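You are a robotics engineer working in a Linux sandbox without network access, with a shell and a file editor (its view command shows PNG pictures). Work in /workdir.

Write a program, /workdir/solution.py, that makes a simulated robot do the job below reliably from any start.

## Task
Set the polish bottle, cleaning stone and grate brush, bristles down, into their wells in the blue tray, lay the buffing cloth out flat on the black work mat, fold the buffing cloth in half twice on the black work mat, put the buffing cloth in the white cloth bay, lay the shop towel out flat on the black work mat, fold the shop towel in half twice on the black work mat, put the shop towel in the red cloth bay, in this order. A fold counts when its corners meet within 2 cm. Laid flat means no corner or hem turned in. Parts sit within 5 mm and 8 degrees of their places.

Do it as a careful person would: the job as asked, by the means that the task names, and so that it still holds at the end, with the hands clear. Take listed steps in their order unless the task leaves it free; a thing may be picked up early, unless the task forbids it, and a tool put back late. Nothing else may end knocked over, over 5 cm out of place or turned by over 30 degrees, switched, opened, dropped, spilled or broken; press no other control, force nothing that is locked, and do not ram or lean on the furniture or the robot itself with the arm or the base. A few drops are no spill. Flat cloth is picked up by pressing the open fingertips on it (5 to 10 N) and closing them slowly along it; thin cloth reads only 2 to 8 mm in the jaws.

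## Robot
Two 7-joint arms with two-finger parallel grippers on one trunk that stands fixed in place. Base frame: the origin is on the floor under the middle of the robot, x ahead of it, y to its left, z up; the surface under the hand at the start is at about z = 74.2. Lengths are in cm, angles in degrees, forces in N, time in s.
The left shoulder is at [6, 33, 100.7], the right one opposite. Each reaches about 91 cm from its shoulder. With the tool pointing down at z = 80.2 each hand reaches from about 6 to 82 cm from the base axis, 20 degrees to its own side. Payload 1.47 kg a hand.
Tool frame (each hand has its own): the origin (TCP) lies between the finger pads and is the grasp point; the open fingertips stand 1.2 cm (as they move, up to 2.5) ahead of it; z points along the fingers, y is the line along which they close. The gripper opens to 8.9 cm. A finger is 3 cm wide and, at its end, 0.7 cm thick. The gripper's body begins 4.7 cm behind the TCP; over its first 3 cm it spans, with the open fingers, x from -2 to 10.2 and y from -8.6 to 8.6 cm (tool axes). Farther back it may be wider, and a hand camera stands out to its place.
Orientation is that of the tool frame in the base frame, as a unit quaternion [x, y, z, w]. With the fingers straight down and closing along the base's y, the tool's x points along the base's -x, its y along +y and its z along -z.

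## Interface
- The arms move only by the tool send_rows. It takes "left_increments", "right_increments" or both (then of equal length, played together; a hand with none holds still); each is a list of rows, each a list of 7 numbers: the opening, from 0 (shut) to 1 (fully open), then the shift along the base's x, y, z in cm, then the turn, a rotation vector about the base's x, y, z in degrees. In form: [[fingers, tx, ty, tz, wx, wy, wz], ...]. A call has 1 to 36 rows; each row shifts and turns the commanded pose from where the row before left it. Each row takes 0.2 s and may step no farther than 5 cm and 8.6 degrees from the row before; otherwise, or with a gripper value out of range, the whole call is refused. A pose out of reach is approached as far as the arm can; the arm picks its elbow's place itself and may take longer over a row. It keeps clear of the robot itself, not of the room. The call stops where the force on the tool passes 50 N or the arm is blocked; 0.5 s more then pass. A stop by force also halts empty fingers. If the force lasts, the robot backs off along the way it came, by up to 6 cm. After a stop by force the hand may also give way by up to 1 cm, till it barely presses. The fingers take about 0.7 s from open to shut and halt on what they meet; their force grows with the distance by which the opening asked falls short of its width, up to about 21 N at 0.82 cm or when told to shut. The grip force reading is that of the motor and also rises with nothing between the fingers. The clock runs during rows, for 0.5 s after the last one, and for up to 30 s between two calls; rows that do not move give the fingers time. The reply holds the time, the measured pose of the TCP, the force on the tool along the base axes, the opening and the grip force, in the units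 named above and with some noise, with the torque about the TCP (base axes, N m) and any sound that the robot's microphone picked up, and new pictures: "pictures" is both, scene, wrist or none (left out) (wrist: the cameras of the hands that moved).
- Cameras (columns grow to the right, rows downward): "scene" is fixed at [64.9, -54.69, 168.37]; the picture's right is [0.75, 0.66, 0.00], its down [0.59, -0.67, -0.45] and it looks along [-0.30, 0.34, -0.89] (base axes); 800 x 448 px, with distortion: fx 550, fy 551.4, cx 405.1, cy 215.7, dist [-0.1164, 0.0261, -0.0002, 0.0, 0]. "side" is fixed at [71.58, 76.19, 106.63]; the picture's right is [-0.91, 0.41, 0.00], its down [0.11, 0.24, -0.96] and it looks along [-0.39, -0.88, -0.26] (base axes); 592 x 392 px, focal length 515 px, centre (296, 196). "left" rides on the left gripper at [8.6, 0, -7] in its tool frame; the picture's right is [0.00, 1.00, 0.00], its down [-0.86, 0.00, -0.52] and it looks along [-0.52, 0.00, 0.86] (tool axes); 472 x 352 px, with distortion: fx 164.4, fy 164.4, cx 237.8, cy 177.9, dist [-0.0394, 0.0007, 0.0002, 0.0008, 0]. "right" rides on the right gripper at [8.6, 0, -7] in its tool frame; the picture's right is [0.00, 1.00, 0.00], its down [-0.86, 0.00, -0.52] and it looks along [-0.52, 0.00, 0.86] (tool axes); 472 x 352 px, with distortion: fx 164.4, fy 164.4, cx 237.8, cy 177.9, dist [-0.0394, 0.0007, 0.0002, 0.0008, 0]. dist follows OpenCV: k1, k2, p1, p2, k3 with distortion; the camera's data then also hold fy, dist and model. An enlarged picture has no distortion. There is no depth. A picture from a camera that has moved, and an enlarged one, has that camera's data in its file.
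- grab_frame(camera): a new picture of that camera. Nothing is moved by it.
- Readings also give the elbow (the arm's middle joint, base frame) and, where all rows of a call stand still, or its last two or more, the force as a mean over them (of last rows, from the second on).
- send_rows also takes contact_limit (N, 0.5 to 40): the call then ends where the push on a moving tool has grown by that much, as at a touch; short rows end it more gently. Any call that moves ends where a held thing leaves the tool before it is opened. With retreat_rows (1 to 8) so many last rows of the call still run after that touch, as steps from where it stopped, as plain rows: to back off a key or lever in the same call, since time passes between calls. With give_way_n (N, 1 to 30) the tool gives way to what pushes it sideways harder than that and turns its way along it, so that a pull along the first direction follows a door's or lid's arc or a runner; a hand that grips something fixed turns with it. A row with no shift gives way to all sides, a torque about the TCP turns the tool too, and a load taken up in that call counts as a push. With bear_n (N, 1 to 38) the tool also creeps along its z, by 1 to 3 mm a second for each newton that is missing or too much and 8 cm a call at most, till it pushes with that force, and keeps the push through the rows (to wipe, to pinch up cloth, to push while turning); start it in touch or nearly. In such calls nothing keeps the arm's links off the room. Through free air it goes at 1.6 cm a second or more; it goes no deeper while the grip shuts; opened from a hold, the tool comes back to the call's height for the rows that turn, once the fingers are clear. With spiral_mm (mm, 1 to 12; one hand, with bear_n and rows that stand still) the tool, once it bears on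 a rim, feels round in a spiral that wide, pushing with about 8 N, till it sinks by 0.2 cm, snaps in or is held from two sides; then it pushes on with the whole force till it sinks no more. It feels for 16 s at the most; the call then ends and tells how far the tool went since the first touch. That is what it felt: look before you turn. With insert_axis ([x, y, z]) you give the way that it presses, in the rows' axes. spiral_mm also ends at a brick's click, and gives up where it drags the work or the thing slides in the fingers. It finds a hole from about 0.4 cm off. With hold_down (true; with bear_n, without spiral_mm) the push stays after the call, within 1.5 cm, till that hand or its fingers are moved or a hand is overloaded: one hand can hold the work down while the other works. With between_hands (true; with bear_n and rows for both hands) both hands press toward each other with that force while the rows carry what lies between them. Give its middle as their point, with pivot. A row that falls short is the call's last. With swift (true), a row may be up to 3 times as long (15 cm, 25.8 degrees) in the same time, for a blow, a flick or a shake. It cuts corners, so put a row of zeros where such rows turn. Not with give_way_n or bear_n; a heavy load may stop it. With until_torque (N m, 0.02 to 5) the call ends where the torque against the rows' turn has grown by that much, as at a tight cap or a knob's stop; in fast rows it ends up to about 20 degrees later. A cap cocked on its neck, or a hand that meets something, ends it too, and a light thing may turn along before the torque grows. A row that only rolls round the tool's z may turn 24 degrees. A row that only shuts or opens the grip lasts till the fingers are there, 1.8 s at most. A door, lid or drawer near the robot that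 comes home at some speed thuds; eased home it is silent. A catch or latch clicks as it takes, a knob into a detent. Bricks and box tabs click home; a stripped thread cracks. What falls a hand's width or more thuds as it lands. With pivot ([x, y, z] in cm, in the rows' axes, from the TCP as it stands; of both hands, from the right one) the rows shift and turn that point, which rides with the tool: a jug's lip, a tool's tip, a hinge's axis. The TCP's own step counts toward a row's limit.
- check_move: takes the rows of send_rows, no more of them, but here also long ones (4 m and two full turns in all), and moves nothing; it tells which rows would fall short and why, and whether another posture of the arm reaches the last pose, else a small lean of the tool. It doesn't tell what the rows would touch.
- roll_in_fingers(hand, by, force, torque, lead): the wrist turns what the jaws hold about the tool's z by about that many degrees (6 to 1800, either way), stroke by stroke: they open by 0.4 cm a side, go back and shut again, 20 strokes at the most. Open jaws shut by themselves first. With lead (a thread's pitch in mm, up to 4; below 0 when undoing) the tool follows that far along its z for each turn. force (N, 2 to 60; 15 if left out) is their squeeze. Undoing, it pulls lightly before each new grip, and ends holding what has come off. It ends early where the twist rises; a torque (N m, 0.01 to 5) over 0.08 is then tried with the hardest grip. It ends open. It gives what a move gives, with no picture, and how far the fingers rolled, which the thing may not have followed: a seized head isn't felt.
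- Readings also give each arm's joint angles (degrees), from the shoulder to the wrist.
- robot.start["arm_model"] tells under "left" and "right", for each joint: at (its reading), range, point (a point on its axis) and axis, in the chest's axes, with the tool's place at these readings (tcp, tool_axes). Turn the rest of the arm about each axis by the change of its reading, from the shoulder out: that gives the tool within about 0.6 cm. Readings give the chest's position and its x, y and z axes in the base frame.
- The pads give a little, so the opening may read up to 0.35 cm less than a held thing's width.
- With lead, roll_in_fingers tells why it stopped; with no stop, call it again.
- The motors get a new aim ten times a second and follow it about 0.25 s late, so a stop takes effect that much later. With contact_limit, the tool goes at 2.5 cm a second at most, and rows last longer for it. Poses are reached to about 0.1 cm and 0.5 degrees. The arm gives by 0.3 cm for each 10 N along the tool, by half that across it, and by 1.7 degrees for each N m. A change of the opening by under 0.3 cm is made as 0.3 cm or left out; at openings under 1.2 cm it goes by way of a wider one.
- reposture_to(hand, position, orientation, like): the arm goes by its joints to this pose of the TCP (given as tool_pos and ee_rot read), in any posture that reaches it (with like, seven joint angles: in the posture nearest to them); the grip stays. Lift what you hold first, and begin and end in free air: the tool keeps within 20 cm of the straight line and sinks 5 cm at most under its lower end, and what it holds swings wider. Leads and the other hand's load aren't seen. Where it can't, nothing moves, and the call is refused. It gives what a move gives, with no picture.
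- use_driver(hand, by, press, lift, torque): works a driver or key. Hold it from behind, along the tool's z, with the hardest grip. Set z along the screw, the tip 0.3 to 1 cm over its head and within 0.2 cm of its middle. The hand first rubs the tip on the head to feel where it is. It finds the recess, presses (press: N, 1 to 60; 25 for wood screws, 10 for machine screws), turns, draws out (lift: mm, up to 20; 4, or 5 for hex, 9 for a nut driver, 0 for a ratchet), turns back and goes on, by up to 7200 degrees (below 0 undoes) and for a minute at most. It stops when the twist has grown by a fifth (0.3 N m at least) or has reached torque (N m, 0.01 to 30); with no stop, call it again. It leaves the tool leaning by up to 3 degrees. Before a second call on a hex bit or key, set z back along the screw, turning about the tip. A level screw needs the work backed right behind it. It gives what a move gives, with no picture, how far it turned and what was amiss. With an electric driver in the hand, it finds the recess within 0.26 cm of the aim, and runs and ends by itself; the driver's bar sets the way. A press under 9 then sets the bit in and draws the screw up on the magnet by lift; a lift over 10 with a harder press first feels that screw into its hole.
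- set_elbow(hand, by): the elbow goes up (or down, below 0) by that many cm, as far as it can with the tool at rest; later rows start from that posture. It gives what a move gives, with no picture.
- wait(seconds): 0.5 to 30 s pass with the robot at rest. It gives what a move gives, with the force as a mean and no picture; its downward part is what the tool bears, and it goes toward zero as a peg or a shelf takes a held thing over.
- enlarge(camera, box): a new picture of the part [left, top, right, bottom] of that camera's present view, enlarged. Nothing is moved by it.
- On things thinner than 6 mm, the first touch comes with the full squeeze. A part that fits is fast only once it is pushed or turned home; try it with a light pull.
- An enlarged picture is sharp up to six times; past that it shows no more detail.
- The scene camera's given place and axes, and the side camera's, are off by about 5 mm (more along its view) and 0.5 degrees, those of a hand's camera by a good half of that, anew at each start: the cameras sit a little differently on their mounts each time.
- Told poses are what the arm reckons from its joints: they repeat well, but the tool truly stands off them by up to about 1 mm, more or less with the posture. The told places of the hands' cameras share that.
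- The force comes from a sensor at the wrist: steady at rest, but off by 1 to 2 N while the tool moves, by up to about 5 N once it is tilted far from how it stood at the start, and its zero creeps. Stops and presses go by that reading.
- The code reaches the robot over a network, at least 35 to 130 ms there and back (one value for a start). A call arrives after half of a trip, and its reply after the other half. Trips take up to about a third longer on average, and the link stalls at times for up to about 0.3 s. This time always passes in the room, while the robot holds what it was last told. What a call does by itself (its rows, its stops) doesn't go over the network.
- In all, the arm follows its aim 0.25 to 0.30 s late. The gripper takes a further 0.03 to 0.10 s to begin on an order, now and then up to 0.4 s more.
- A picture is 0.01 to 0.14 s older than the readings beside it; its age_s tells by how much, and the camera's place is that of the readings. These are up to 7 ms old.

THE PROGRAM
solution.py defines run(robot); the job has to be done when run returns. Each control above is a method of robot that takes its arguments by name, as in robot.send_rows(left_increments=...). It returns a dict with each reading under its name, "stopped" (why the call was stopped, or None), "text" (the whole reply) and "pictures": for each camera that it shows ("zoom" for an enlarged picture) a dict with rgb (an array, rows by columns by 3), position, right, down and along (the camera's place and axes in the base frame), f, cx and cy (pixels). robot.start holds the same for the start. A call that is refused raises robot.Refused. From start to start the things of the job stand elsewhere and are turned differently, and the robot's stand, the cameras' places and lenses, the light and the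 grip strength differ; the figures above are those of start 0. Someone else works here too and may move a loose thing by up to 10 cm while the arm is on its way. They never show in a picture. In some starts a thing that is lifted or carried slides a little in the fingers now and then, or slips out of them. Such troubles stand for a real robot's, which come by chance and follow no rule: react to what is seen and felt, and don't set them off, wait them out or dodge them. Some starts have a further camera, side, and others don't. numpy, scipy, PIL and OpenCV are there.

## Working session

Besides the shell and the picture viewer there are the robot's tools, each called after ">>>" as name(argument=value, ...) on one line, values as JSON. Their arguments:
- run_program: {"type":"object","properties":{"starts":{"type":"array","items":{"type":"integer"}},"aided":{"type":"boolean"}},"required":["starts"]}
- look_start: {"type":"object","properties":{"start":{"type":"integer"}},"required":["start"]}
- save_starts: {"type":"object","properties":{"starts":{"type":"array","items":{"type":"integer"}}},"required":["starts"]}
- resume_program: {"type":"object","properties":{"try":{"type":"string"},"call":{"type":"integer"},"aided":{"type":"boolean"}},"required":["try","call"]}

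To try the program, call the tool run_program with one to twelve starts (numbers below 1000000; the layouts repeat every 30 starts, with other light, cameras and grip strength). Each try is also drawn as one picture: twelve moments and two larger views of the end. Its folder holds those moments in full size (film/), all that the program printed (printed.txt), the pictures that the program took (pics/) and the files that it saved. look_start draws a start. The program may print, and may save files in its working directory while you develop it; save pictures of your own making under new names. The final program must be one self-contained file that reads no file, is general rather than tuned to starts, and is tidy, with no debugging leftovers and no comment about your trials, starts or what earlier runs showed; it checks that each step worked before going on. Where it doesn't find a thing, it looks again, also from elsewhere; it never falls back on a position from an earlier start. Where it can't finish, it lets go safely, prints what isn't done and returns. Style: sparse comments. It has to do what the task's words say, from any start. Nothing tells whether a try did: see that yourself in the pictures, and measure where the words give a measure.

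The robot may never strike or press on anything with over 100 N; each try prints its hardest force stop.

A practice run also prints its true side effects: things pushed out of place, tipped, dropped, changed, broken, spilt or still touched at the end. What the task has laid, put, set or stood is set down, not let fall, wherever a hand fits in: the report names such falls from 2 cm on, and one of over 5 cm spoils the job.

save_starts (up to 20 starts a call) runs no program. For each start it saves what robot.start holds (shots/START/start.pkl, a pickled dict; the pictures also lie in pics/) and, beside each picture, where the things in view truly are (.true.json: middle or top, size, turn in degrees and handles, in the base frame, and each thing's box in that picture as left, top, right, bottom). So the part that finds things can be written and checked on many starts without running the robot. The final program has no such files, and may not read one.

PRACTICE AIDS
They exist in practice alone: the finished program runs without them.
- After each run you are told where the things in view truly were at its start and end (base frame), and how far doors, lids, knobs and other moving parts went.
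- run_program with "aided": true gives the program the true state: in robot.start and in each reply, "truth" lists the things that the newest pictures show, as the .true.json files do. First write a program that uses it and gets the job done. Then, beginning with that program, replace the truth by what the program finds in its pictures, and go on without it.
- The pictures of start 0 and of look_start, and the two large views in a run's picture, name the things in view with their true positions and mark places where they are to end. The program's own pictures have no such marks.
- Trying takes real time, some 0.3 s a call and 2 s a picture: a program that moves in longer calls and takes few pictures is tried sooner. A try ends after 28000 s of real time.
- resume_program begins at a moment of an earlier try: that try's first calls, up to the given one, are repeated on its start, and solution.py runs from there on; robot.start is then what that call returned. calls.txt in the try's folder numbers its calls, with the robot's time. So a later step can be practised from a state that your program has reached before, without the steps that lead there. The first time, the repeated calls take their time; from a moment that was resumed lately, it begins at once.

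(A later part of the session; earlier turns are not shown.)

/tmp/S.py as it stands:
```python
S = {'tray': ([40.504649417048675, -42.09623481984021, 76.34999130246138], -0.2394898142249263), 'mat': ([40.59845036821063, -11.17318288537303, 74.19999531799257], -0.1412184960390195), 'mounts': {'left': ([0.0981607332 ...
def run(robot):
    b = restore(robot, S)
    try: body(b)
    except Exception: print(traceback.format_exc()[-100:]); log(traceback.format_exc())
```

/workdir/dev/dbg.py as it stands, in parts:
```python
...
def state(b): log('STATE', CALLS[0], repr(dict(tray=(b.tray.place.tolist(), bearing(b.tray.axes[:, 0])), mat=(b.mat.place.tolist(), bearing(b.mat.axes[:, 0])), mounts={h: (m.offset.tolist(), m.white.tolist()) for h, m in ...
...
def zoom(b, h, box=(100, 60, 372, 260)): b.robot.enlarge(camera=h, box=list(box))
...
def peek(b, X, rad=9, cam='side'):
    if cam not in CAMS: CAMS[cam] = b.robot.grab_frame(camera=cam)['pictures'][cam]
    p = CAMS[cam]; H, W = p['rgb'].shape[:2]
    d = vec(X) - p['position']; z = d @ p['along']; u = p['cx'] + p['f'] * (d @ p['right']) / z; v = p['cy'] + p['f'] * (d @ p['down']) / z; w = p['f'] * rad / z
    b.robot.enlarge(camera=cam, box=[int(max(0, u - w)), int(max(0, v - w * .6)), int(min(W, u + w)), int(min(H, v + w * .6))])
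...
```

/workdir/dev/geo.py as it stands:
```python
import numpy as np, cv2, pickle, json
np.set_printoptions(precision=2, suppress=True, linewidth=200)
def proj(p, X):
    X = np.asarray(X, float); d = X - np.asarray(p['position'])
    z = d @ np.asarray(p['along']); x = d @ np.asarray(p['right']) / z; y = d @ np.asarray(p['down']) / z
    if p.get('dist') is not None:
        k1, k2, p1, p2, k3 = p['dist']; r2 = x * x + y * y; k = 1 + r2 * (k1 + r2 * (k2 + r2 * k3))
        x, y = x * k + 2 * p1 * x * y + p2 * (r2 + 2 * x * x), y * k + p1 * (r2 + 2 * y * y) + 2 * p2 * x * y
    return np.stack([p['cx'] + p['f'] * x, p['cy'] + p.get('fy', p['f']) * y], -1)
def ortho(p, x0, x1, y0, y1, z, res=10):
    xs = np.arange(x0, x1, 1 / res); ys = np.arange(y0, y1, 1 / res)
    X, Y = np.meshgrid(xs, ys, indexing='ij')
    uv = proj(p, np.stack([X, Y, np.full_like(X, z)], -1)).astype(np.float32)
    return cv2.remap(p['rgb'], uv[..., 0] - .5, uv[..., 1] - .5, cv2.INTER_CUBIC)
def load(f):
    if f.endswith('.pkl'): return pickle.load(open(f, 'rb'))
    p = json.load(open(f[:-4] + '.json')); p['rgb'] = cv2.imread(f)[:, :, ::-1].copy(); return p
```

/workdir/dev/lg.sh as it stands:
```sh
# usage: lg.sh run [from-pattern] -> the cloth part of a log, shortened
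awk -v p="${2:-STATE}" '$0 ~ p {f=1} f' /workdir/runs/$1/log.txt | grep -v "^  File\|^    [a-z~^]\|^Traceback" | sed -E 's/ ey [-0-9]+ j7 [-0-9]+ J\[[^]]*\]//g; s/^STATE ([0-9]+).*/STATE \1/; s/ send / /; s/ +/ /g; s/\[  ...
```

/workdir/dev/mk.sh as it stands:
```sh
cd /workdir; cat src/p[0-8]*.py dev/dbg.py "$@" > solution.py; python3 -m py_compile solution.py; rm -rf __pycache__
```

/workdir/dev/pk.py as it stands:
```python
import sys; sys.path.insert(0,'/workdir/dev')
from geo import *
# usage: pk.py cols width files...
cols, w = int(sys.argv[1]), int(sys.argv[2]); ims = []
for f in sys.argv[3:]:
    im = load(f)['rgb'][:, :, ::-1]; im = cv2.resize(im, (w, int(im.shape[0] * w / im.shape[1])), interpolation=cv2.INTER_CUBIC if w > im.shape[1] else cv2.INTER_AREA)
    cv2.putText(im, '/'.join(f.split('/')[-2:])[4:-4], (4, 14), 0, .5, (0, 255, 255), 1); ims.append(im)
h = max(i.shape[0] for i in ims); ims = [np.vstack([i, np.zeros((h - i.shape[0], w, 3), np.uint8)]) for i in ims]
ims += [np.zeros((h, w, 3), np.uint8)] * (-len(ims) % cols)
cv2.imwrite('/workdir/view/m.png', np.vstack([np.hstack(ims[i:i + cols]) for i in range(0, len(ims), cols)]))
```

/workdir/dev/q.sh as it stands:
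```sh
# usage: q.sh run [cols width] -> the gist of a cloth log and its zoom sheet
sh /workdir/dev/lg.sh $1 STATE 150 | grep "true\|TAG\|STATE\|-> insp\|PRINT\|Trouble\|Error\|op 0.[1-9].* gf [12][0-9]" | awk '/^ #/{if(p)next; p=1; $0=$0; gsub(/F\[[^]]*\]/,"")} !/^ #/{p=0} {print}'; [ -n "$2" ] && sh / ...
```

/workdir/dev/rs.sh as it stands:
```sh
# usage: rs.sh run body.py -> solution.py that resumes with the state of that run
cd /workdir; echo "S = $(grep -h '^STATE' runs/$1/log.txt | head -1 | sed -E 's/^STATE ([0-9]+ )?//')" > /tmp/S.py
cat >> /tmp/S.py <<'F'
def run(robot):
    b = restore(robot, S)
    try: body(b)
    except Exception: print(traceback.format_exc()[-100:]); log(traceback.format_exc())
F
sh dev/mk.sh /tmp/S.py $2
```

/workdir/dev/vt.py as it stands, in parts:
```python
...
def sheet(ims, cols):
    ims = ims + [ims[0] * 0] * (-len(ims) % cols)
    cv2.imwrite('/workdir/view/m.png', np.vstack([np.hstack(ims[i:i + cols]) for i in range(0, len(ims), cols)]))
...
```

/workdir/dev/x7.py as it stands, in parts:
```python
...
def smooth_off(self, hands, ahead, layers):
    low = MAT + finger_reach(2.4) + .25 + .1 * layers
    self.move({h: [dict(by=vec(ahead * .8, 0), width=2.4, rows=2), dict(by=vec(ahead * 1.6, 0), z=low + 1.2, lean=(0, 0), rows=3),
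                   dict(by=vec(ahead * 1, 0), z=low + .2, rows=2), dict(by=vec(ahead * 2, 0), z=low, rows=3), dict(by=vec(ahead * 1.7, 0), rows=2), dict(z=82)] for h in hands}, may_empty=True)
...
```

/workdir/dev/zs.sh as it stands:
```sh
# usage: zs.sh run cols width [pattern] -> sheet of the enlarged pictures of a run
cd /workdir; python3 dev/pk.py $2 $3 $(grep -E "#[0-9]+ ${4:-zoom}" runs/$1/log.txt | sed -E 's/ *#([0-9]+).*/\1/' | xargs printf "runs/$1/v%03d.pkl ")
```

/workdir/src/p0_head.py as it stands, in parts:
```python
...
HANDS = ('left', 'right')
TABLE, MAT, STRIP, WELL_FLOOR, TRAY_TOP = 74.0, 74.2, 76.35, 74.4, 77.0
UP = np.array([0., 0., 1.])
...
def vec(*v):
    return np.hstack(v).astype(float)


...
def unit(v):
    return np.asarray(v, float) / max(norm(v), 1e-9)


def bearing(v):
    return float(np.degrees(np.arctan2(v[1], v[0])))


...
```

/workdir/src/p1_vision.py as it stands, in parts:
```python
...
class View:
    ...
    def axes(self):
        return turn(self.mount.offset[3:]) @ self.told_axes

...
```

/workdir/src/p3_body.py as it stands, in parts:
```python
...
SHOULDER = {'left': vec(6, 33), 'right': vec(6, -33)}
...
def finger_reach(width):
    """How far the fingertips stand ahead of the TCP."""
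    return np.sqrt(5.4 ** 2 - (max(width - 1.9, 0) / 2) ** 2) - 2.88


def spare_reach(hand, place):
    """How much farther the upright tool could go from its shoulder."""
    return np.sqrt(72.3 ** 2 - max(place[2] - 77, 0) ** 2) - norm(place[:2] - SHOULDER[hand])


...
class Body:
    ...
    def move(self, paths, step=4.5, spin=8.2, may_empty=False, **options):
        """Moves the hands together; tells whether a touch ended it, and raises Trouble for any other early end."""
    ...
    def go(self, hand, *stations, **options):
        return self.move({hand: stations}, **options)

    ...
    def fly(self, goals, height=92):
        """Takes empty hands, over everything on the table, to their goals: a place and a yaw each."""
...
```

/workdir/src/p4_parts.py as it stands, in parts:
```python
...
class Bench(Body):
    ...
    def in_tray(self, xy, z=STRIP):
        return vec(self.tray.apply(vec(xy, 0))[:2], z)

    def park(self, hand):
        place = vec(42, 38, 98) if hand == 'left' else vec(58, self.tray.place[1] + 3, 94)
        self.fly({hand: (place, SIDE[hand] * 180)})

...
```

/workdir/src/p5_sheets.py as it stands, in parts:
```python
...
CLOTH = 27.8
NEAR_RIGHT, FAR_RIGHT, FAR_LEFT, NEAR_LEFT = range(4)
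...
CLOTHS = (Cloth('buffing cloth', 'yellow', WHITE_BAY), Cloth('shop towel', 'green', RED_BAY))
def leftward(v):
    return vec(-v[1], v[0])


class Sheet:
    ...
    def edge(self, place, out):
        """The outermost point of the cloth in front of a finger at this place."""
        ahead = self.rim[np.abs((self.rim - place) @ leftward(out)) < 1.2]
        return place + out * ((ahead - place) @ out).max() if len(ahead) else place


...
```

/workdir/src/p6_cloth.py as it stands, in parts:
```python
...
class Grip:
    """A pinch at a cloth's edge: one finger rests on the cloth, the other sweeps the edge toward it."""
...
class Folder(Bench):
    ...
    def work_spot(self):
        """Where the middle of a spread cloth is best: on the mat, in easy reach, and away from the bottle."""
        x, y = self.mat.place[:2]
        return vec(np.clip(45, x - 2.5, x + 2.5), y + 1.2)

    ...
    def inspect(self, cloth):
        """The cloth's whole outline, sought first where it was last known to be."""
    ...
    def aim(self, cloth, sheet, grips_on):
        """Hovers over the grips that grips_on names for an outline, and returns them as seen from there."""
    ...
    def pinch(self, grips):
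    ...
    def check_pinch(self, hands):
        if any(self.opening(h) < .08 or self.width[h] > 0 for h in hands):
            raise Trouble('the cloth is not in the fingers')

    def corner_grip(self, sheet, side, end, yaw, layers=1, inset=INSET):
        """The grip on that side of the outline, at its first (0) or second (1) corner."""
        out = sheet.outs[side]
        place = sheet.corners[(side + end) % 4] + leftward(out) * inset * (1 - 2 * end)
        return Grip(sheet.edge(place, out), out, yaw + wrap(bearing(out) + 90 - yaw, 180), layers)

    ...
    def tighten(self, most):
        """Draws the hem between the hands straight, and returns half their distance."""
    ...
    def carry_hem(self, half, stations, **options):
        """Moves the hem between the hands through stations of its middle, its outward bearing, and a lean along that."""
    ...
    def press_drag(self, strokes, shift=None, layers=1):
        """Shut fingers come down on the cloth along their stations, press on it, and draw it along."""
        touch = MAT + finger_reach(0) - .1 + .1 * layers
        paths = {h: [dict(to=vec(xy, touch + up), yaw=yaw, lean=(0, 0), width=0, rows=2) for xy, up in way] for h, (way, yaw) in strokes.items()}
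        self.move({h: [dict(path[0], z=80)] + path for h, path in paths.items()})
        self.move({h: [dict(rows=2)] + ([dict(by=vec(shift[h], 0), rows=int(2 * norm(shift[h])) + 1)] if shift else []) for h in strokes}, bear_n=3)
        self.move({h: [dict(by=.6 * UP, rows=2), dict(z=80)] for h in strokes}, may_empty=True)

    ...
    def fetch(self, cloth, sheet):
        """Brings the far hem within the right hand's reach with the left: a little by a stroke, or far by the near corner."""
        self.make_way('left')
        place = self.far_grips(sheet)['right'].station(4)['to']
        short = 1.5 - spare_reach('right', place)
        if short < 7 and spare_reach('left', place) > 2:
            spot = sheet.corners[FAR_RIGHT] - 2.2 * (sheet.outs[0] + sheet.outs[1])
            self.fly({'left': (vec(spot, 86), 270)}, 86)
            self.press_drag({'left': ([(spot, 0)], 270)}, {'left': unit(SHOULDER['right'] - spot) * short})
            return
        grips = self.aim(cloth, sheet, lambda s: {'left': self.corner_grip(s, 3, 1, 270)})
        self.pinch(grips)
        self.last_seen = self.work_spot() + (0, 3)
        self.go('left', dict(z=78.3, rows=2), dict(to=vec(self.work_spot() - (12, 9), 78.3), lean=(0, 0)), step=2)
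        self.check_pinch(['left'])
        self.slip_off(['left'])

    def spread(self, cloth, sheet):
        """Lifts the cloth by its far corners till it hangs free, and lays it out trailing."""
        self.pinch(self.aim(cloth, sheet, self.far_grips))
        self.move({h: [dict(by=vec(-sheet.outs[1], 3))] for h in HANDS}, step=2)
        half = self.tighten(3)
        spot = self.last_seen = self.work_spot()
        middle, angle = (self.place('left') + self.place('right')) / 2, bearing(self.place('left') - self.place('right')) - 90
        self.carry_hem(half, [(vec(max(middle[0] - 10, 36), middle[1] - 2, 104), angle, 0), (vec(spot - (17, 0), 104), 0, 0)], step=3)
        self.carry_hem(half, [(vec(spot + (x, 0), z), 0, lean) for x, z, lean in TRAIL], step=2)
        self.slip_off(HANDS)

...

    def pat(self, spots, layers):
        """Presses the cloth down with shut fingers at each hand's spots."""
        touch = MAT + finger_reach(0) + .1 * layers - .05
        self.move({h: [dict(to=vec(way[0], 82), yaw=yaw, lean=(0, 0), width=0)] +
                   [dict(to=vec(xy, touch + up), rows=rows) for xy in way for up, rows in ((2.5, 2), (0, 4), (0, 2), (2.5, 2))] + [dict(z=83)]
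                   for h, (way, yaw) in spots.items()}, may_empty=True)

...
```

View /workdir/view/m.png

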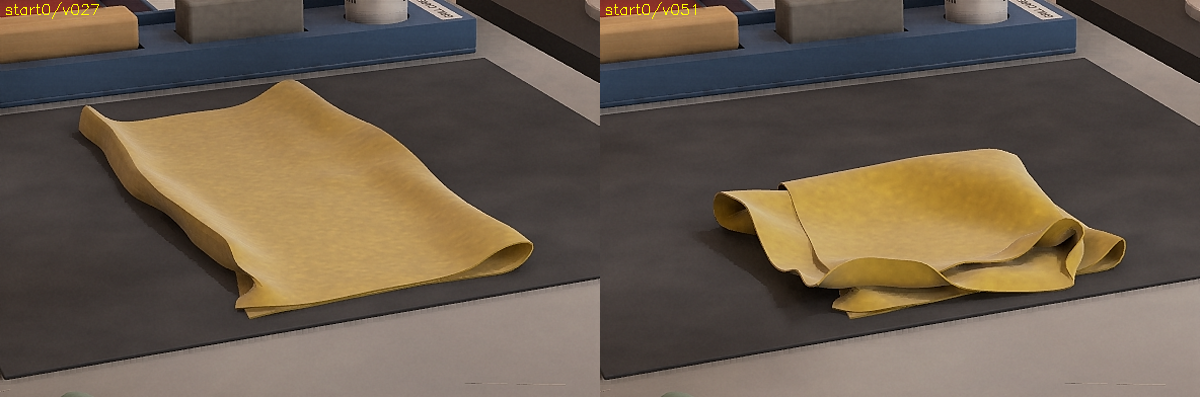

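```bash
cd /workdir; ls runs | tr '\n' ' '; echo; grep -h "corners\|cloth" runs/044_start0/printed.txt runs/044_start0/log.txt 2>/dev/null | cut -c1-200 | head -12; grep -n "def first_fold" -A22 dev/p6_old.py | cut -c1-220; grep -n "^FOLD\|^ARC\|^SWEEP\|^OVER" dev/p6_old.py; sh dev/q.sh 065_start0 | head -20
```

```text
003_start0 004_start8 005_start0 006_start0 007_start8 008_start8 009_start8 010_start8 011_start8 012_start8 013_start8 014_start8 015_start8 016_start8 017_start8 018_start8 019_start8 020_start8 021_start8 022_start8 023_start8 024_start8 025_start8 026_start8 027_start8 028_start8 029_start8 030_start8 031_start8 032_start8 033_start8 034_start8 035_start8 036_start8 037_start8 038_start8 039_start8 040_start8 041_start8 042_start8 043_start8 044_start8 045_start8 046_start8 047_start8 048_start0 048_start1 048_start10 048_start11 048_start14 048_start17 048_start2 048_start23 048_start3 048_start5 048_start6 048_start9 049_start1 049_start23 049_start5 049_start9 050_start13 050_start2 050_start9 051_start0 051_start14 051_start18 051_start3 051_start31 051_start35 051_start36 051_start39 051_start6 051_start9 052_start0 052_start14 052_start3 052_start35 052_start6 053_start0 053_start3 054_start0 054_start14 054_start18 054_start3 054_start6 054_start9 055_start0 055_start3 055_start9 056_start0 057_start0 058_start0 059_start0 060_start0 061_start0 062_start0 063_start0 064_start0 065_start0 066_start0 067_start0 068_start0 069_start0 070_start0 071_start0 072_start0 073_start0 
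208:    def first_fold(self, cloth, sheet):
209-        """Lifts the cloth by its middle line, so that the halves hang together, and lays them down trailing."""
210-        self.pinch(self.aim(cloth, sheet, self.middle_grips))
211-        self.move({h: [dict(by=2.3 * UP)] for h in HANDS}, step=2)
212-        half = self.tighten(1.5)
213-        middle, angle = (self.place('left') + self.place('right')) / 2, bearing(self.place('left') - self.place('right')) - 90
214-        spot = self.last_seen = vec(np.clip(46, self.mat.place[0] - 8, self.mat.place[0] + 8), self.work_spot()[1])
215-        self.carry_hem(half, [(vec(middle[:2], 92), angle, 0), (vec(spot - (13, 0), 94), 0, 0)], step=3)
216-        self.carry_hem(half, [(vec(spot + (x, 0), z), 0, lean) for x, z, lean in DOUBLED_TRAIL], step=1.5)
217-        self.move({h: [dict(width=1.6, by=(.6, 0, .3), rows=2), dict(by=(3, 0, 1.5), rows=3), dict(z=82, lean=(0, 0))] for h in HANDS}, may_empty=True)
218-
219-    def side_grip(self, sheet, side, layers):
220-        out = sheet.outs[side]
221-        return {'right': Grip(sheet.edge(sheet.corners[[side, (side + 1) % 4]].mean(0), out), out, -180 + wrap(bearing(out) + 90, 180), layers)}
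222-
223-    def second_fold(self, cloth, sheet):
224-        """Right end onto left end."""
225-        self.park('left')
226-        self.pinch(self.aim(cloth, sheet, lambda s: self.side_grip(s, 0, 2)))
227-        goal, out = sheet.corners[[FAR_LEFT, NEAR_LEFT]].mean(0), sheet.outs[2]
228-        yaw = bearing(out) - 270
229-        self.go('right', *[dict(to=vec(goal - out * s, z), yaw=yaw, lean=-out * lean) for s, z, lean in FLIP], step=2)
230-        self.check_pinch(['right'])
STATE 0
 true [[27.5,4.6,74.3],[27.7,-23.1,74.3],[55.7,-23.7,74.3],[55.3,3.9,74.3]] d [27.7 28. 27.6 27.8 40. 38.6] open 0.99 top 74.7
 -> inspect [area 733 corners [[27.8,-22.9],[55.4,-23.9],[55.4,3.5],[27.6,4.4]] sides [27.62 27.41 27.76 27.36] gaps [0.14 0.36 0.37 0.17]]
 #11 t222.8 l [52.52 1.95 76.75]  op 0.19 gf 19.0 r [52.76 -22.12 76.71]  op 0.19 gf 20.9 
 true [[27.5,4.7,74.3],[28.0,-23.1,74.3],[27.6,-22.9,75.6],[28.3,4.7,75.5]] d [27.8 1.4 27.6 1.4 27.6 27.8] open 0.51 top 75.8
 -> inspect [area 374 corners [[27.0,-23.1],[40.8,-24.0],[41.3,3.9],[27.6,4.6]] sides [13.87 27.91 13.7 27.64] gaps [0.15 0.43 0.53 0.25]]
STATE 19
 #30 t250.7 r [31.36 -20.29 76.86]  op 0.38 gf 21.1 
 true [[27.5,4.7,74.3],[28.7,3.9,75.9],[29.6,5.2,74.7],[28.0,4.7,75.4]] d [2.2 2. 1.8 1.2 2.2 1.2] open 0.26 top 76.9
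 -> inspect [area 176 corners [[25.7,-8.3],[41.1,-9.6],[41.2,3.9],[27.6,4.8]] sides [15.49 13.42 13.57 13.22] gaps [0.75 0.67 0.66 0.51]]
STATE 35
 true [[27.5,4.7,74.3],[28.7,3.9,76.0],[29.6,5.2,74.7],[28.0,4.7,75.4]] d [2.2 2. 1.8 1.2 2.2 1.2] open 0.26 top 76.9
 -> inspect [area 178 corners [[25.7,-8.4],[41.1,-9.6],[41.1,3.8],[27.6,4.7]] sides [15.48 13.44 13.56 13.22] gaps [0.78 0.66 0.56 0.47]]
STATE 42
```

```bash
cd /workdir; grep -n "def body" -A24 runs/065_start0/solution.py | cut -c1-260; grep -n "^TRAIL" -A6 runs/065_start0/solution.py | cut -c1-200; python3 dev/pk.py 3 400 $(grep -E "#[0-9]+ zoom" runs/065_start0/log.txt | sed -E 's/ *#([0-9]+).*/\1/' | xargs printf "runs/065_start0/v%03d.pkl ")
```

```text
1205:def body(b):
1206-    cloth = CLOTHS[0]; sheet = b.inspect(cloth); X = vec(35, 0, 75)
1207-    b.first_fold(cloth, sheet); sheet = b.inspect(cloth); state(b); peek(b, X, 12)
1208-    b.second_fold(cloth, sheet); sheet = b.inspect(cloth); state(b); peek(b, X, 12)
1209-    C = sheet.corners
1210-    b.park('left'); pats(b, {'right': [([C[1] - 2.5 * (sheet.outs[0] + sheet.outs[1])], -180)]}, 10, 4.5)
1211-    sheet = b.inspect(cloth); state(b); peek(b, X, 12)
1109:TRAIL = ((-12, 101.5, 0), (5.6, 84, 10), (9.6, 79.3, 28), (10.2, 77.1, 35))
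1110-FLIP = ((20.8, 83.5, 0), (15.9, 86.5, 0), (9.9, 85, 5), (6, 80.5, 12), (2.3, 78.3, 12))
1111-import pickle, time, traceback
1112-np.set_printoptions(precision=2, suppress=True, linewidth=200)
1113-_print = print
1114-LOG = open('log.txt', 'w', buffering=1)
1115-TRUTH = {}
```

View /workdir/view/m.png

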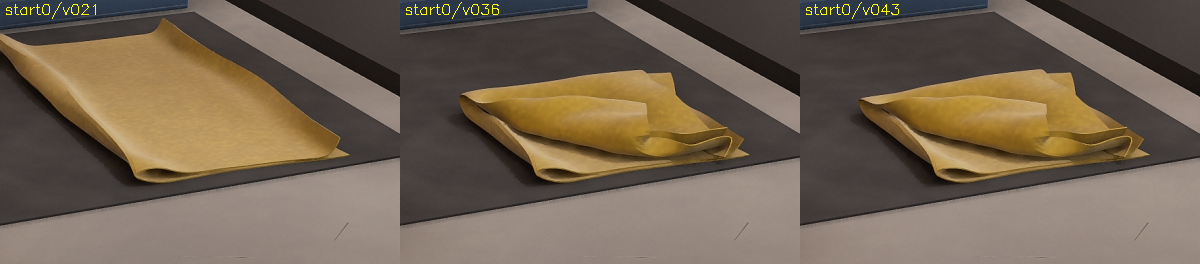

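```bash
cd /workdir; grep -n "def first_fold" -A30 runs/065_start0/solution.py | cut -c1-240
```

```text
1086:    def first_fold(self, cloth, sheet):
1087-        """Far corners onto near corners."""
1088-        self.pinch(self.aim(cloth, sheet, self.far_grips))
1089-        self.move({h: [dict(by=vec(-sheet.outs[1] * 1.5, 3))] for h in HANDS}, step=2)
1090-        half = self.tighten(1.5)
1091-        goal, out = sheet.corners[[NEAR_LEFT, NEAR_RIGHT]].mean(0), sheet.outs[3]
1092-        self.last_seen = goal - out * CLOTH / 4
1093-        self.carry_hem(half, [(vec(goal - out * s, z), bearing(-out), lean) for s, z, lean in FLIP], step=2)
1094-        self.smooth_off(HANDS, out, 2)
1095-
1096-    def second_fold(self, cloth, sheet):
1097-        """Right end onto left end."""
1098-        self.park('left')
1099-        self.pinch(self.aim(cloth, sheet, lambda s: {'right': self.corner_grip(s, 0, 0, -180, 2, END_INSET)}))
1100-        out = sheet.outs[2]
1101-        goal = sheet.corners[NEAR_LEFT] - leftward(out) * (END_INSET - .5)
1102-        self.last_seen = sheet.centre + out * CLOTH / 4
1103-        self.go('right', dict(by=vec(-sheet.outs[0] * 1.5, 3)), *[dict(to=vec(goal - out * s, z), yaw=bearing(out) - 270, lean=-out * lean) for s, z, lean in FLIP], step=2)
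1104-        self.check_pinch(['right'])
1105-        self.smooth_off(['right'], out, 5)
1106-
1107-
1108-END_INSET = 4.5
1109-TRAIL = ((-12, 101.5, 0), (5.6, 84, 10), (9.6, 79.3, 28), (10.2, 77.1, 35))
1110-FLIP = ((20.8, 83.5, 0), (15.9, 86.5, 0), (9.9, 85, 5), (6, 80.5, 12), (2.3, 78.3, 12))
1111-import pickle, time, traceback
1112-np.set_printoptions(precision=2, suppress=True, linewidth=200)
1113-_print = print
1114-LOG = open('log.txt', 'w', buffering=1)
1115-TRUTH = {}
1116-CALLS = [0]
```

```bash
cd /workdir; grep -n "def smooth_off" -A8 runs/065_start0/solution.py | cut -c1-260; sh dev/lg.sh 065_start0 "first_fold" 190 | sed -n 9,16p;  grep -h "corners\|cloth" runs/044_start8/printed.txt runs/044_start8/log.txt 2>/dev/null | cut -c1-200 | head -12
```

```text
1080:    def smooth_off(self, hands, ahead, layers):
1081-        """Lets a turned-over edge go, and strokes it flat with the trailing finger."""
1082-        low = MAT + finger_reach(2.4) + .25 + .1 * layers
1083-        self.move({h: [dict(by=vec(ahead * .8, 0), width=2.4, rows=2), dict(by=vec(ahead * 1.6, 0), z=low + .5, lean=(0, 0), rows=3),
1084-                       dict(by=vec(ahead * 1, 0), z=low, rows=2), dict(by=vec(ahead * 2, 0), rows=3), dict(z=82)] for h in hands}, may_empty=True)
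1085-
1086-    def first_fold(self, cloth, sheet):
1087-        """Far corners onto near corners."""
1088-        self.pinch(self.aim(cloth, sheet, self.far_grips))
 #8 t217.2 l [54.41 1.91 76.76] F[0.1,-0.2,0.2] op 4.54 gf 0.0 r [54.62 -22.04 76.79] F[0.0,0.2,0.5] op 4.54 gf 0.2 
 #9 t220.8 {'bear_n': 6} l [52.66 1.84 76.78] F[2.1,-0.4,3.1] op 0.35 gf 0.1 r [52.92 -22.09 76.73] F[1.9,0.3,3.9] op 0.61 gf 0.2 
 #10 t221.8 l [52.56 1.91 76.74] F[1.5,-0.9,2.3] op 0.64 gf 0.0 r [52.72 -22.12 76.72] F[0.8,0.4,1.8] op 0.58 gf 0.0 
 #11 t222.8 l [52.52 1.95 76.75] F[0.7,0.1,3.3] op 0.19 gf 19.0 r [52.76 -22.12 76.71] F[0.8,0.5,2.6] op 0.19 gf 20.9 
 #12 t224.0 l [51.06 1.98 79.6 ] F[0.2,-0.1,-0.1] op 0.19 gf 18.4 r [51.25 -22.11 79.65] F[0.0,0.3,0.3] op 0.19 gf 20.7 
tighten (1.50)
 #13 t225.5 {'contact_limit': 2} l [51.01 2.13 79.7 ] F[0.2,-2.0,0.2] op 0.19 gf 18.9 r [51.22 -22.28 79.62] F[0.2,2.1,0.6] op 0.19 gf 20.9 4 (right hand): the force on the tool changed by a
 #14 t226.5 l [51.01 2.08 79.69] F[0.0,-1.5,0.0] op 0.19 gf 19.0 r [51.23 -22.29 79.62] F[0.4,1.4,0.8] op 0.19 gf 21.0 
     buffing cloth [41.6, -2.0, 74.6] own [[35.0, 4.7, 74.3], [34.8, 5.0, 75.6], [35.0, 4.7, 75.3], [35.4, 3.5, 74.3]] open 0.26 top 76.1 {}
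     buffing cloth [41.6, -2.0, 74.6] own [[35.0, 4.7, 74.3], [34.8, 5.0, 75.6], [35.0, 4.7, 75.3], [35.4, 3.5, 74.3]] open 0.26 top 76.1 {}
     buffing cloth [41.6, -1.7, 74.7] own [[35.2, 5.0, 74.3], [34.9, 5.0, 75.7], [35.0, 4.7, 75.4], [35.4, 3.6, 74.3]] open 0.23 top 77.2 {}
     buffing cloth [41.8, 3.3, 84.4] own [[35.8, 3.5, 76.8], [35.4, 4.7, 77.9], [35.3, 4.2, 78.2], [37.2, 2.9, 77.1]] open 0.08 top 91.5 {}
     buffing cloth [22.9, -45.5, 84.6] own [[23.4, -51.3, 76.9], [21.9, -51.8, 78.1], [22.9, -51.2, 78.8], [24.0, -50.4, 77.4]] open 0.1 top 91.6 {}
     buffing cloth [25.3, -45.4, 81.0] own [[25.3, -51.5, 74.1], [24.1, -51.8, 74.5], [25.2, -51.2, 75.2], [26.3, -50.3, 74.1]] open 0.1 top 88.0 {}
     buffing cloth [29.2, -45.5, 79.5] own [[24.5, -52.3, 74.1], [23.9, -51.6, 75.1], [25.2, -51.4, 74.9], [26.1, -50.2, 74.1]] open 0.17 top 85.6 {}
     buffing cloth [33.1, -45.5, 76.8] own [[27.8, -52.3, 76.4], [28.3, -51.7, 77.1], [28.5, -51.5, 75.8], [27.8, -51.4, 75.6]] open 0.19 top 82.1 {}
     buffing cloth [35.6, -45.5, 75.0] own [[28.5, -52.3, 74.7], [29.3, -51.8, 76.1], [29.8, -51.4, 74.9], [28.8, -51.4, 74.5]] open 0.24 top 77.5 {}
     buffing cloth [35.7, -45.5, 74.8] own [[28.5, -52.3, 74.7], [29.2, -51.8, 76.1], [29.7, -51.4, 74.9], [28.7, -51.4, 74.5]] open 0.25 top 76.4 {}
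```

```bash
cd /workdir; cp src/p6_cloth.py dev/p6_hang.py; python3 - <<'E'
p='src/p6_cloth.py'; s=open(p).read()
s=s[:s.index("    def pat(self")]+'''    def smooth_off(self, hands, ahead, layers):
        """Lets a turned-over edge go, and strokes it flat with the trailing finger."""
        low = MAT + finger_reach(2.4) + .25 + .1 * layers
        self.move({h: [dict(by=vec(ahead * .8, 0), width=2.4, rows=2), dict(by=vec(ahead * 1.6, 0), z=low + .5, lean=self.lean(h) - ahead * (self.lean(h) @ ahead), rows=3),
                       dict(by=vec(ahead, 0), z=low, rows=2), dict(by=vec(ahead * 2, 0), rows=3), dict(z=82)] for h in hands}, may_empty=True)

    def first_fold(self, cloth, sheet):
        """Far corners onto near corners."""
        self.pinch(self.aim(cloth, sheet, self.far_grips))
        self.move({h: [dict(by=vec(-sheet.outs[1] * 1.5, 3))] for h in HANDS}, step=2)
        half = self.tighten(1.5)
        goal, out = sheet.corners[[NEAR_LEFT, NEAR_RIGHT]].mean(0), sheet.outs[3]
        self.last_seen = goal - out * CLOTH / 4
        self.carry_hem(half, [(vec(goal - out * s, z), bearing(-out), lean) for s, z, lean in FLIP], step=2)
        self.smooth_off(HANDS, out, 2)

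    def second_fold(self, cloth, sheet):
        """Right end onto left end. The hands lean apart, to have room so close together."""
        out, far = sheet.outs[0], leftward(sheet.outs[0])
        self.fly({'right': (vec(sheet.corners[NEAR_RIGHT] + far, 86), bearing(far))}, 86)
        self.pinch(self.aim(cloth, sheet, lambda s: {'right': self.corner_grip(s, 0, 0, 0, 2)}))
        inset = (self.place('right')[:2] - sheet.corners[NEAR_RIGHT]) @ far
        self.go('right', dict(by=vec(-far * .45, .4), lean=far * 10, rows=3))
        place = sheet.corners[FAR_RIGHT] - far * 1.8
        self.pinch(self.aim(cloth, sheet, lambda s: {'left': Grip(s.edge(place, out), out, bearing(far) + 180, 2)}))
        leans = {'left': -12, 'right': 10}
        self.move({h: [dict(by=vec(-out + far * .5 * (h == 'left'), 3), lean=far * leans[h])] for h in HANDS}, step=2)
        insets = {h: inset - .45 + (self.place(h) - self.place('right'))[:2] @ far for h in HANDS}
        out, far = sheet.outs[2], -leftward(sheet.outs[2])
        self.last_seen = sheet.centre + out * CLOTH / 4
        self.move({h: [dict(to=vec(sheet.corners[NEAR_LEFT] + far * insets[h] - out * s, z), yaw=bearing(far) + 180 * (h == 'left'), lean=far * leans[h] - out * lean)
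                       for s, z, lean in FLIP] for h in HANDS}, step=2)
        self.check_pinch(HANDS)
        self.smooth_off(HANDS, out, 5)
        self.move({h: [dict(by=vec(-far * leans[h] / 3, 4), lean=(0, 0))] for h in HANDS})

    def put_away(self, cloth, sheet):
        """Lifts the packet by its last crease, and draws it in over the bay's outer wall so that it lies down in one piece."""
        self.park('left')
        out = sheet.outs[0]
        self.pinch(self.aim(cloth, sheet, lambda s: {'right': Grip(s.edge(s.corners[:2].mean(0), out), out, bearing(out) - 90, 4)}))
        self.go('right', *[dict(by=vec(-out * back, up), lean=(0, 0)) for back, up in ((1.5, 4.5), (3.5, 4), (4, 2.5), (1, 4))], step=2)
        bay, outward = self.in_tray(cloth.bay)[:2], self.tray.axes[:2, 0] * np.sign(cloth.bay[0])
        self.last_seen = bay
        self.go('right', dict(z=103), dict(to=vec(max(bay[0], 40), bay[1] + 4, 103), yaw=bearing(self.tray.axes[:, 0]) - 270), step=3)
        self.go('right', *[dict(to=vec(bay + outward * s, z), lean=outward * lean) for s, z, lean in SLIDE_IN], step=1.5)
        self.check_pinch(['right'])
        self.go('right', dict(by=vec(-outward * .8, .3), width=2.4, rows=2), dict(by=vec(-outward, 2), rows=3), dict(by=3 * UP), dict(z=92, lean=(0, 0)), may_empty=True)


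TRAIL = ((-12, 101.5, 0), (5.6, 84, 10), (9.6, 79.3, 28), (10.2, 77.1, 35))
FLIP = ((20.8, 83.5, 0), (15.9, 86.5, 0), (9.9, 85, 5), (6, 80.5, 12), (2.3, 78.3, 12))
SLIDE_IN = ((8, 99, 15), (11, 94, 30), (9.5, 90.5, 30), (3.5, 86.5, 30), (-1.5, 82.5, 30), (-6, 77.8, 30))
'''
old=s[s.index("        if short < 7 and spare_reach"):s.index("    def spread(")]
s=s.replace(old,'''        if short < 7 and spare_reach('left', place) > 2:
            spot = sheet.corners[FAR_RIGHT] - 2.2 * (sheet.outs[0] + sheet.outs[1])
            shift = unit(SHOULDER['right'] - spot) * short
        else:
            spot = sheet.edge(sheet.tips[NEAR_RIGHT] - sheet.outs[0] * 1.5, sheet.outs[3]) - sheet.outs[3]
            shift = self.work_spot() + (-13, 2) - spot
        self.fly({'left': (vec(spot, 86), 270)}, 86)
        self.press_drag({'left': ([(spot, 0)], 270)}, {'left': shift})
        self.last_seen = sheet.centre + shift * .8

''').replace('''"""Brings the far hem within the right hand's reach with the left: a little by a stroke, or far by the near corner."""''','''"""Draws the far hem within the right hand's reach, with a left fingertip on the far corner or, for a long way, on the near one."""''')
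s=s.replace("return vec(np.clip(45, x - 2.5, x + 2.5), y + 1.2)","return vec(np.clip(47, x - 1, x + 4), y + 1.2)")
open(p,'w').write(s)
E
cat > dev/x4.py <<'E'
def body(b):
    cloth = CLOTHS[0]; sheet = b.inspect(cloth); X = vec(35, -6, 75)
    b.first_fold(cloth, sheet); sheet = b.inspect(cloth); state(b); peek(b, X, 14)
    b.second_fold(cloth, sheet); sheet = b.inspect(cloth); state(b); peek(b, X, 14)
    b.put_away(cloth, sheet); b.fly({'right': (vec(b.last_seen, 92), -180)}); zoom(b, 'right', (60, 20, 412, 282)); state(b)
    cloth = CLOTHS[1]; b.last_seen = b.mat.place[:2] + (14, 36); sheet = b.inspect(cloth)
    b.fetch(cloth, sheet); sheet = b.inspect(cloth); state(b); peek(b, vec(sheet.centre, 75), 24)
E
sh dev/rs.sh 055_start0 dev/x4.py
```

```text
(no output)
```

>>> resume_program(try="runs/060_start0", call=125, aided=true)

```text
start 0: the program ran to its end; ended at 324 s after 68 calls; force stops 0; side effects: none; picture: runs/074_start0/film.png
truly, at the start (base frame, cm): polish bottle middle [46.0, -0.5, 80.1], turned 168.0 degrees; cleaning stone middle [33.0, -6.5, 76.3], turned -17.0 degrees; grate brush middle [51.1, -21.3, 76.1], turned -60.0 degrees; buffing cloth middle [29.9, 26.3, 74.5], its own corners [[19.6, 39.8, 74.1], [20.8, 13.5, 74.1], [39.4, 12.4, 74.1], [40.0, 38.9, 74.1]], 64% lying open; black work mat top [40.6, -11.1, 74.2], turned -90.0 degrees; white cloth bay top [31.6, -45.3, 74.3], turned -90.0 degrees; shop towel middle [59.6, 26.7, 74.9], its own corners [[54.1, 40.9, 74.1], [45.8, 15.9, 74.2], [67.5, 12.9, 74.1], [72.2, 38.2, 74.1]], 61% lying open; red cloth bay top [49.6, -45.3, 74.3], turned -90.0 degrees; care kit tray middle [40.6, -42.1, 75.5], turned -90.0 degrees
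truly, at the end (base frame, cm): polish bottle middle [27.9, -32.5, 80.3], turned 168.0 degrees; cleaning stone middle [36.7, -32.5, 76.5], turned -90.0 degrees; grate brush middle [50.2, -32.5, 76.3], turned -90.0 degrees; buffing cloth middle [31.5, -45.5, 75.1], its own corners [[24.7, -39.1, 74.7], [26.9, -38.6, 74.5], [24.5, -38.3, 74.7], [24.8, -40.2, 74.7]], 28% lying open; black work mat top [40.6, -11.1, 74.2], turned -90.0 degrees; white cloth bay top [31.7, -45.3, 74.3], turned -90.0 degrees; shop towel middle [58.7, 24.6, 74.3], its own corners [[52.3, 40.6, 74.1], [44.5, 15.0, 74.5], [63.7, 8.5, 74.1], [73.6, 33.8, 74.1]], 75% lying open; red cloth bay top [49.7, -45.3, 74.3], turned -90.0 degrees; care kit tray middle [40.7, -42.1, 75.5], turned -90.0 degrees; polish carton middle [80.2, 34.1, 80.5], turned -88.0 degrees
```

```bash
cd /workdir; sh dev/q.sh 074_start0 2 600
```

```text
STATE 0
 true [[27.5,4.6,74.3],[27.7,-23.1,74.3],[55.7,-23.7,74.3],[55.3,3.9,74.3]] d [27.7 28. 27.6 27.8 40. 38.6] open 0.99 top 74.7
 -> inspect [area 733 corners [[27.9,-22.9],[55.5,-23.8],[55.5,3.5],[27.6,4.4]] sides [27.61 27.3 27.92 27.37] gaps [0.15 0.3 0.45 0.17]]
 #11 t221.9 l [52.63 1.96 76.76]  op 0.19 gf 20.6 r [52.62 -22.15 76.74]  op 0.19 gf 20.4 
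 true [[27.5,4.7,74.3],[28.1,-23.1,74.3],[27.7,-22.8,75.6],[28.5,4.8,75.5]] d [27.8 1.4 27.6 1.6 27.5 27.9] open 0.5 top 75.8
 -> inspect [area 371 corners [[27.2,-22.9],[41.1,-23.9],[41.3,4.0],[27.8,4.6]] sides [14.01 27.83 13.57 27.53] gaps [0.18 0.47 0.44 0.24]]
STATE 19
 #27 t245.3 {'bear_n': 6} r [30.2 -20.27 76.78]  op 0.48 gf 12.0 
 true [[27.5,4.7,74.3],[28.1,-20.3,74.3],[27.2,-20.6,75.1],[28.5,4.7,75.6]] d [25. 1.2 25.3 1.6 25.3 25. ] open 0.47 top 76.9
 #37 t261.2 l [39.3 -21.47 76.82]  op 0.16 gf 19.3 
 true [[27.6,4.7,74.3],[27.7,5.6,75.8],[27.2,5.7,75.0],[28.1,4.7,74.4]] d [1.8 0.9 1.5 0.5 1.3 1.7] open 0.28 top 77.3
 -> inspect [area 184 corners [[26.2,-7.7],[41.3,-7.9],[41.5,6.8],[27.4,4.6]] sides [15.08 14.69 14.28 12.35] gaps [0.3 0.66 1.42 0.2 ]]
STATE 44
 #54 t290.3 r [33.59 5.44 91.88]  op 0.93 gf 21.2 
 true [[24.7,-39.1,74.7],[26.9,-38.6,74.5],[24.5,-38.3,74.7],[24.8,-40.2,74.7]] d [2.3 2.4 1.9 1.1 0.8 2.6] open 0.28 top 77.2
STATE 59
 true [[54.1,40.9,74.1],[45.8,15.9,74.2],[67.5,12.9,74.1],[72.2,38.2,74.1]] d [26.3 21.9 25.7 18.3 31. 34.6] open 0.61 top 77.6
 -> inspect [area 440 corners [[45.8,15.4],[67.1,12.1],[72.1,38.3],[54.0,41.3]] sides [21.46 26.67 18.3 27.17] gaps [0.61 0.4 0.24 0.31]]
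 true [[52.3,40.6,74.1],[44.5,15.0,74.5],[63.7,8.5,74.1],[73.6,33.8,74.1]] d [26.8 20.3 27.2 22.4 34.1 34.6] open 0.75 top 76.1
 -> inspect [area 540 corners [[44.5,14.9],[63.5,8.7],[73.6,33.7],[52.4,40.7]] sides [19.97 26.95 22.29 27.04] gaps [0.24 0.11 0.23 0.24]]
STATE 67
```

View /workdir/view/m.png

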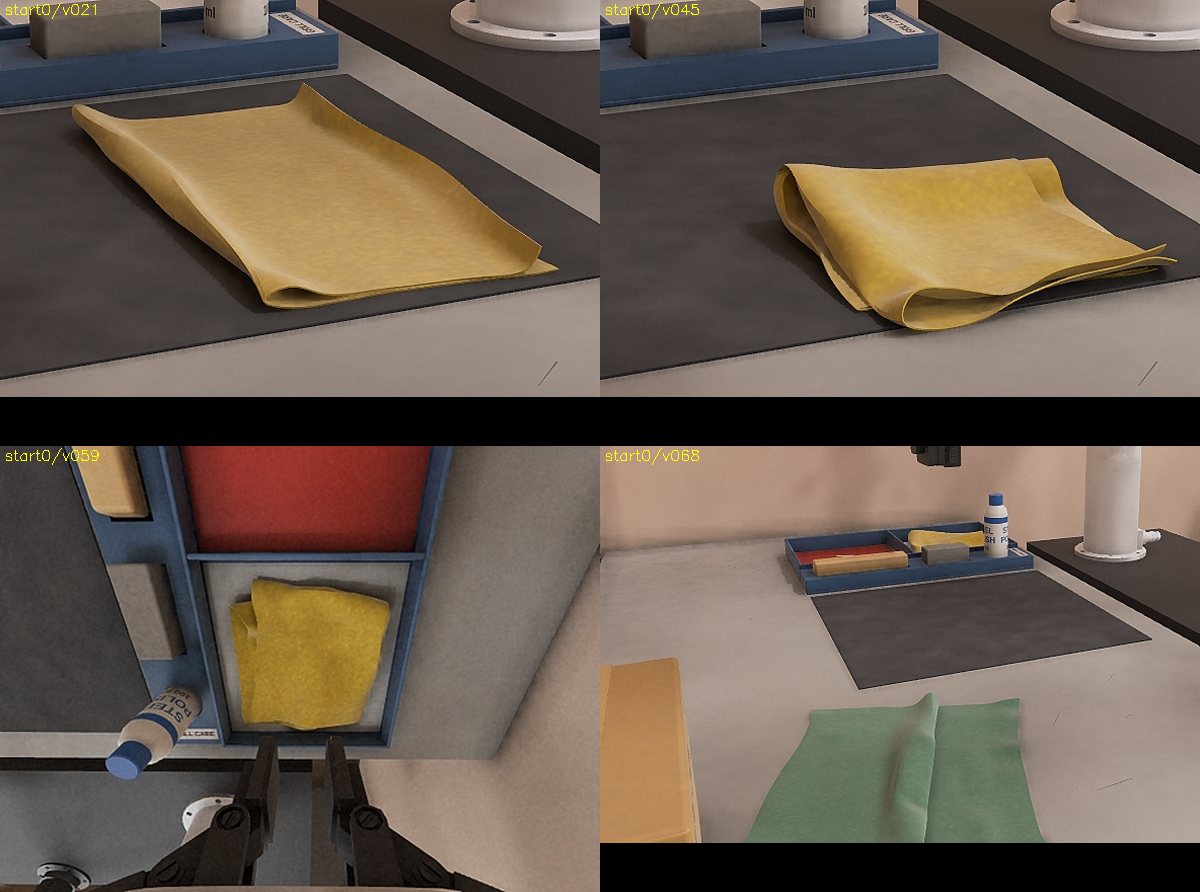

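```bash
cd /workdir; sh dev/lg.sh 074_start0 "second_fold" 200 | grep "^ #\|-> aim" | sed -n 1,40p | cut -c1-175
```

```text
 #22 t238.2 r [28.15 -22.98 85.98] F[-0.3,-0.3,0.7] op 2.43 gf 0.0 
 #23 t239.8 r [28.98 -21.75 86.02] F[-0.4,-0.1,0.9] op 2.43 gf 0.1 
 #24 look right
 -> aim {right:[[30.1 -23.04] yaw -1]}
 #25 t241.1 r [30.12 -22.02 77.39] F[0.0,0.5,0.8] op 4.67 gf 0.1 
 #26 t242.3 r [30.17 -22.08 76.71] F[-0.3,0.1,0.8] op 4.67 gf 0.2 
 #27 t245.3 {'bear_n': 6} r [30.2 -20.27 76.78] F[0.2,-1.5,3.0] op 0.48 gf 12.0 
 #28 t246.9 r [30.18 -20.26 76.9 ] F[0.2,-0.2,0.3] op 0.64 gf 1.4 
 #29 t247.9 r [30.18 -20.26 76.91] F[-0.1,-0.2,0.2] op 0.45 gf 20.8 
 #30 t249.1 r [29.73 -20.21 77.27] F[-0.2,0.4,0.7] op 0.38 gf 20.8 
 #31 t252.1 l [39.46 -22.4 85.98] F[0.7,-0.1,0.2] op 2.4 gf 0.1 
 #32 look left
 -> aim {left:[[39.33 -24.12] yaw 177]}
 #33 t254.2 l [39.49 -23.21 77.41] F[0.1,-0.2,-0.1] op 4.67 gf 0.1 
 #34 t256.2 l [39.29 -23.07 76.68] F[0.3,-0.4,0.2] op 4.67 gf 0.0 
 #35 t259.2 {'bear_n': 6} l [39.32 -21.68 76.8 ] F[-1.5,-3.4,5.3] op 0.67 gf 3.2 
 #36 t260.2 l [39.32 -21.53 76.83] F[-1.0,-2.7,3.7] op 0.64 gf 2.2 
 #37 t261.2 l [39.3 -21.47 76.82] F[-1.5,-1.1,4.2] op 0.16 gf 19.3 
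 #38 t262.4 l [39.9 -20.25 79.52] F[-1.2,-0.3,0.4] op 0.16 gf 18.7 r [29.77 -19.25 80.28] F[1.7,-0.3,0.2] op 0.38 gf 20.8 
 #39 t266.2 l [40.18 1.46 78.3 ] F[0.0,-0.8,-0.1] op 0.16 gf 19.3 r [30.04 2.21 78.28] F[0.1,0.0,0.6] op 0.38 gf 21.2 
 #40 t269.1 l [40.55 6.92 82.04] F[0.3,-0.6,-0.2] op 2.43 gf 0.1 r [30.33 7.61 82.09] F[-0.3,-0.1,0.7] op 2.37 gf 0.1 
 #41 t270.1 l [44.5 6.65 85.95] F[0.1,-0.1,-0.1] op 2.43 gf 0.0 r [27.08 7.79 86.05] F[-0.1,-0.1,0.3] op 2.37 gf 0.1 
 #42 t273.3 l [39.95 9.21 94. ] F[0.3,0.1,-0.1] op 2.43 gf 0.1 r [40.08 -14.65 93.93] F[-0.3,-0.3,0.6] op 2.37 gf 0.1 
 #43 look left
 #44 look right
 #45 zoom side
 #46 t276.4 l [42.07 38.09 98.02] F[0.2,-1.0,-0.1] op 2.43 gf 0.0 
 #47 t279.4 r [33.66 -6.3 85.92] F[0.0,-0.3,0.7] op 2.37 gf 0.0 
 #48 look right
 -> aim {right:[[33.51 -7.67] yaw -181]}
 #49 t280.7 r [33.54 -6.73 77.37] F[0.0,0.2,0.7] op 4.86 gf 0.1 
 #50 t281.9 r [33.54 -6.57 76.79] F[0.0,-0.4,0.8] op 4.86 gf 0.1 
 #51 t284.9 {'bear_n': 6} r [33.54 -4.57 76.85] F[-0.4,-2.1,4.3] op 1.22 gf 12.7 
 #52 t285.9 r [33.54 -4.58 76.91] F[-0.6,-0.6,1.8] op 1.15 gf 12.1 
 #53 t287.3 r [33.53 -4.59 76.93] F[-0.4,-0.7,1.3] op 1.12 gf 21.1 
 #54 t290.3 r [33.59 5.44 91.88] F[-0.3,0.2,0.6] op 0.93 gf 21.2 
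 #55 t295.7 r [39.97 -41.31 102.96] F[0.3,0.0,0.8] op 0.9 gf 21.4 
 #56 t303.9 r [37.56 -45.37 77.84] F[-0.6,-0.3,0.9] op 0.29 gf 7.9 
 #57 t306.7 r [39.26 -45.35 92.01] F[-0.3,-0.1,0.9] op 2.4 gf 0.1 
 #58 t309.5 r [31.53 -45.21 91.97] F[-0.1,0.2,-0.1] op 2.4 gf 0.0 
```

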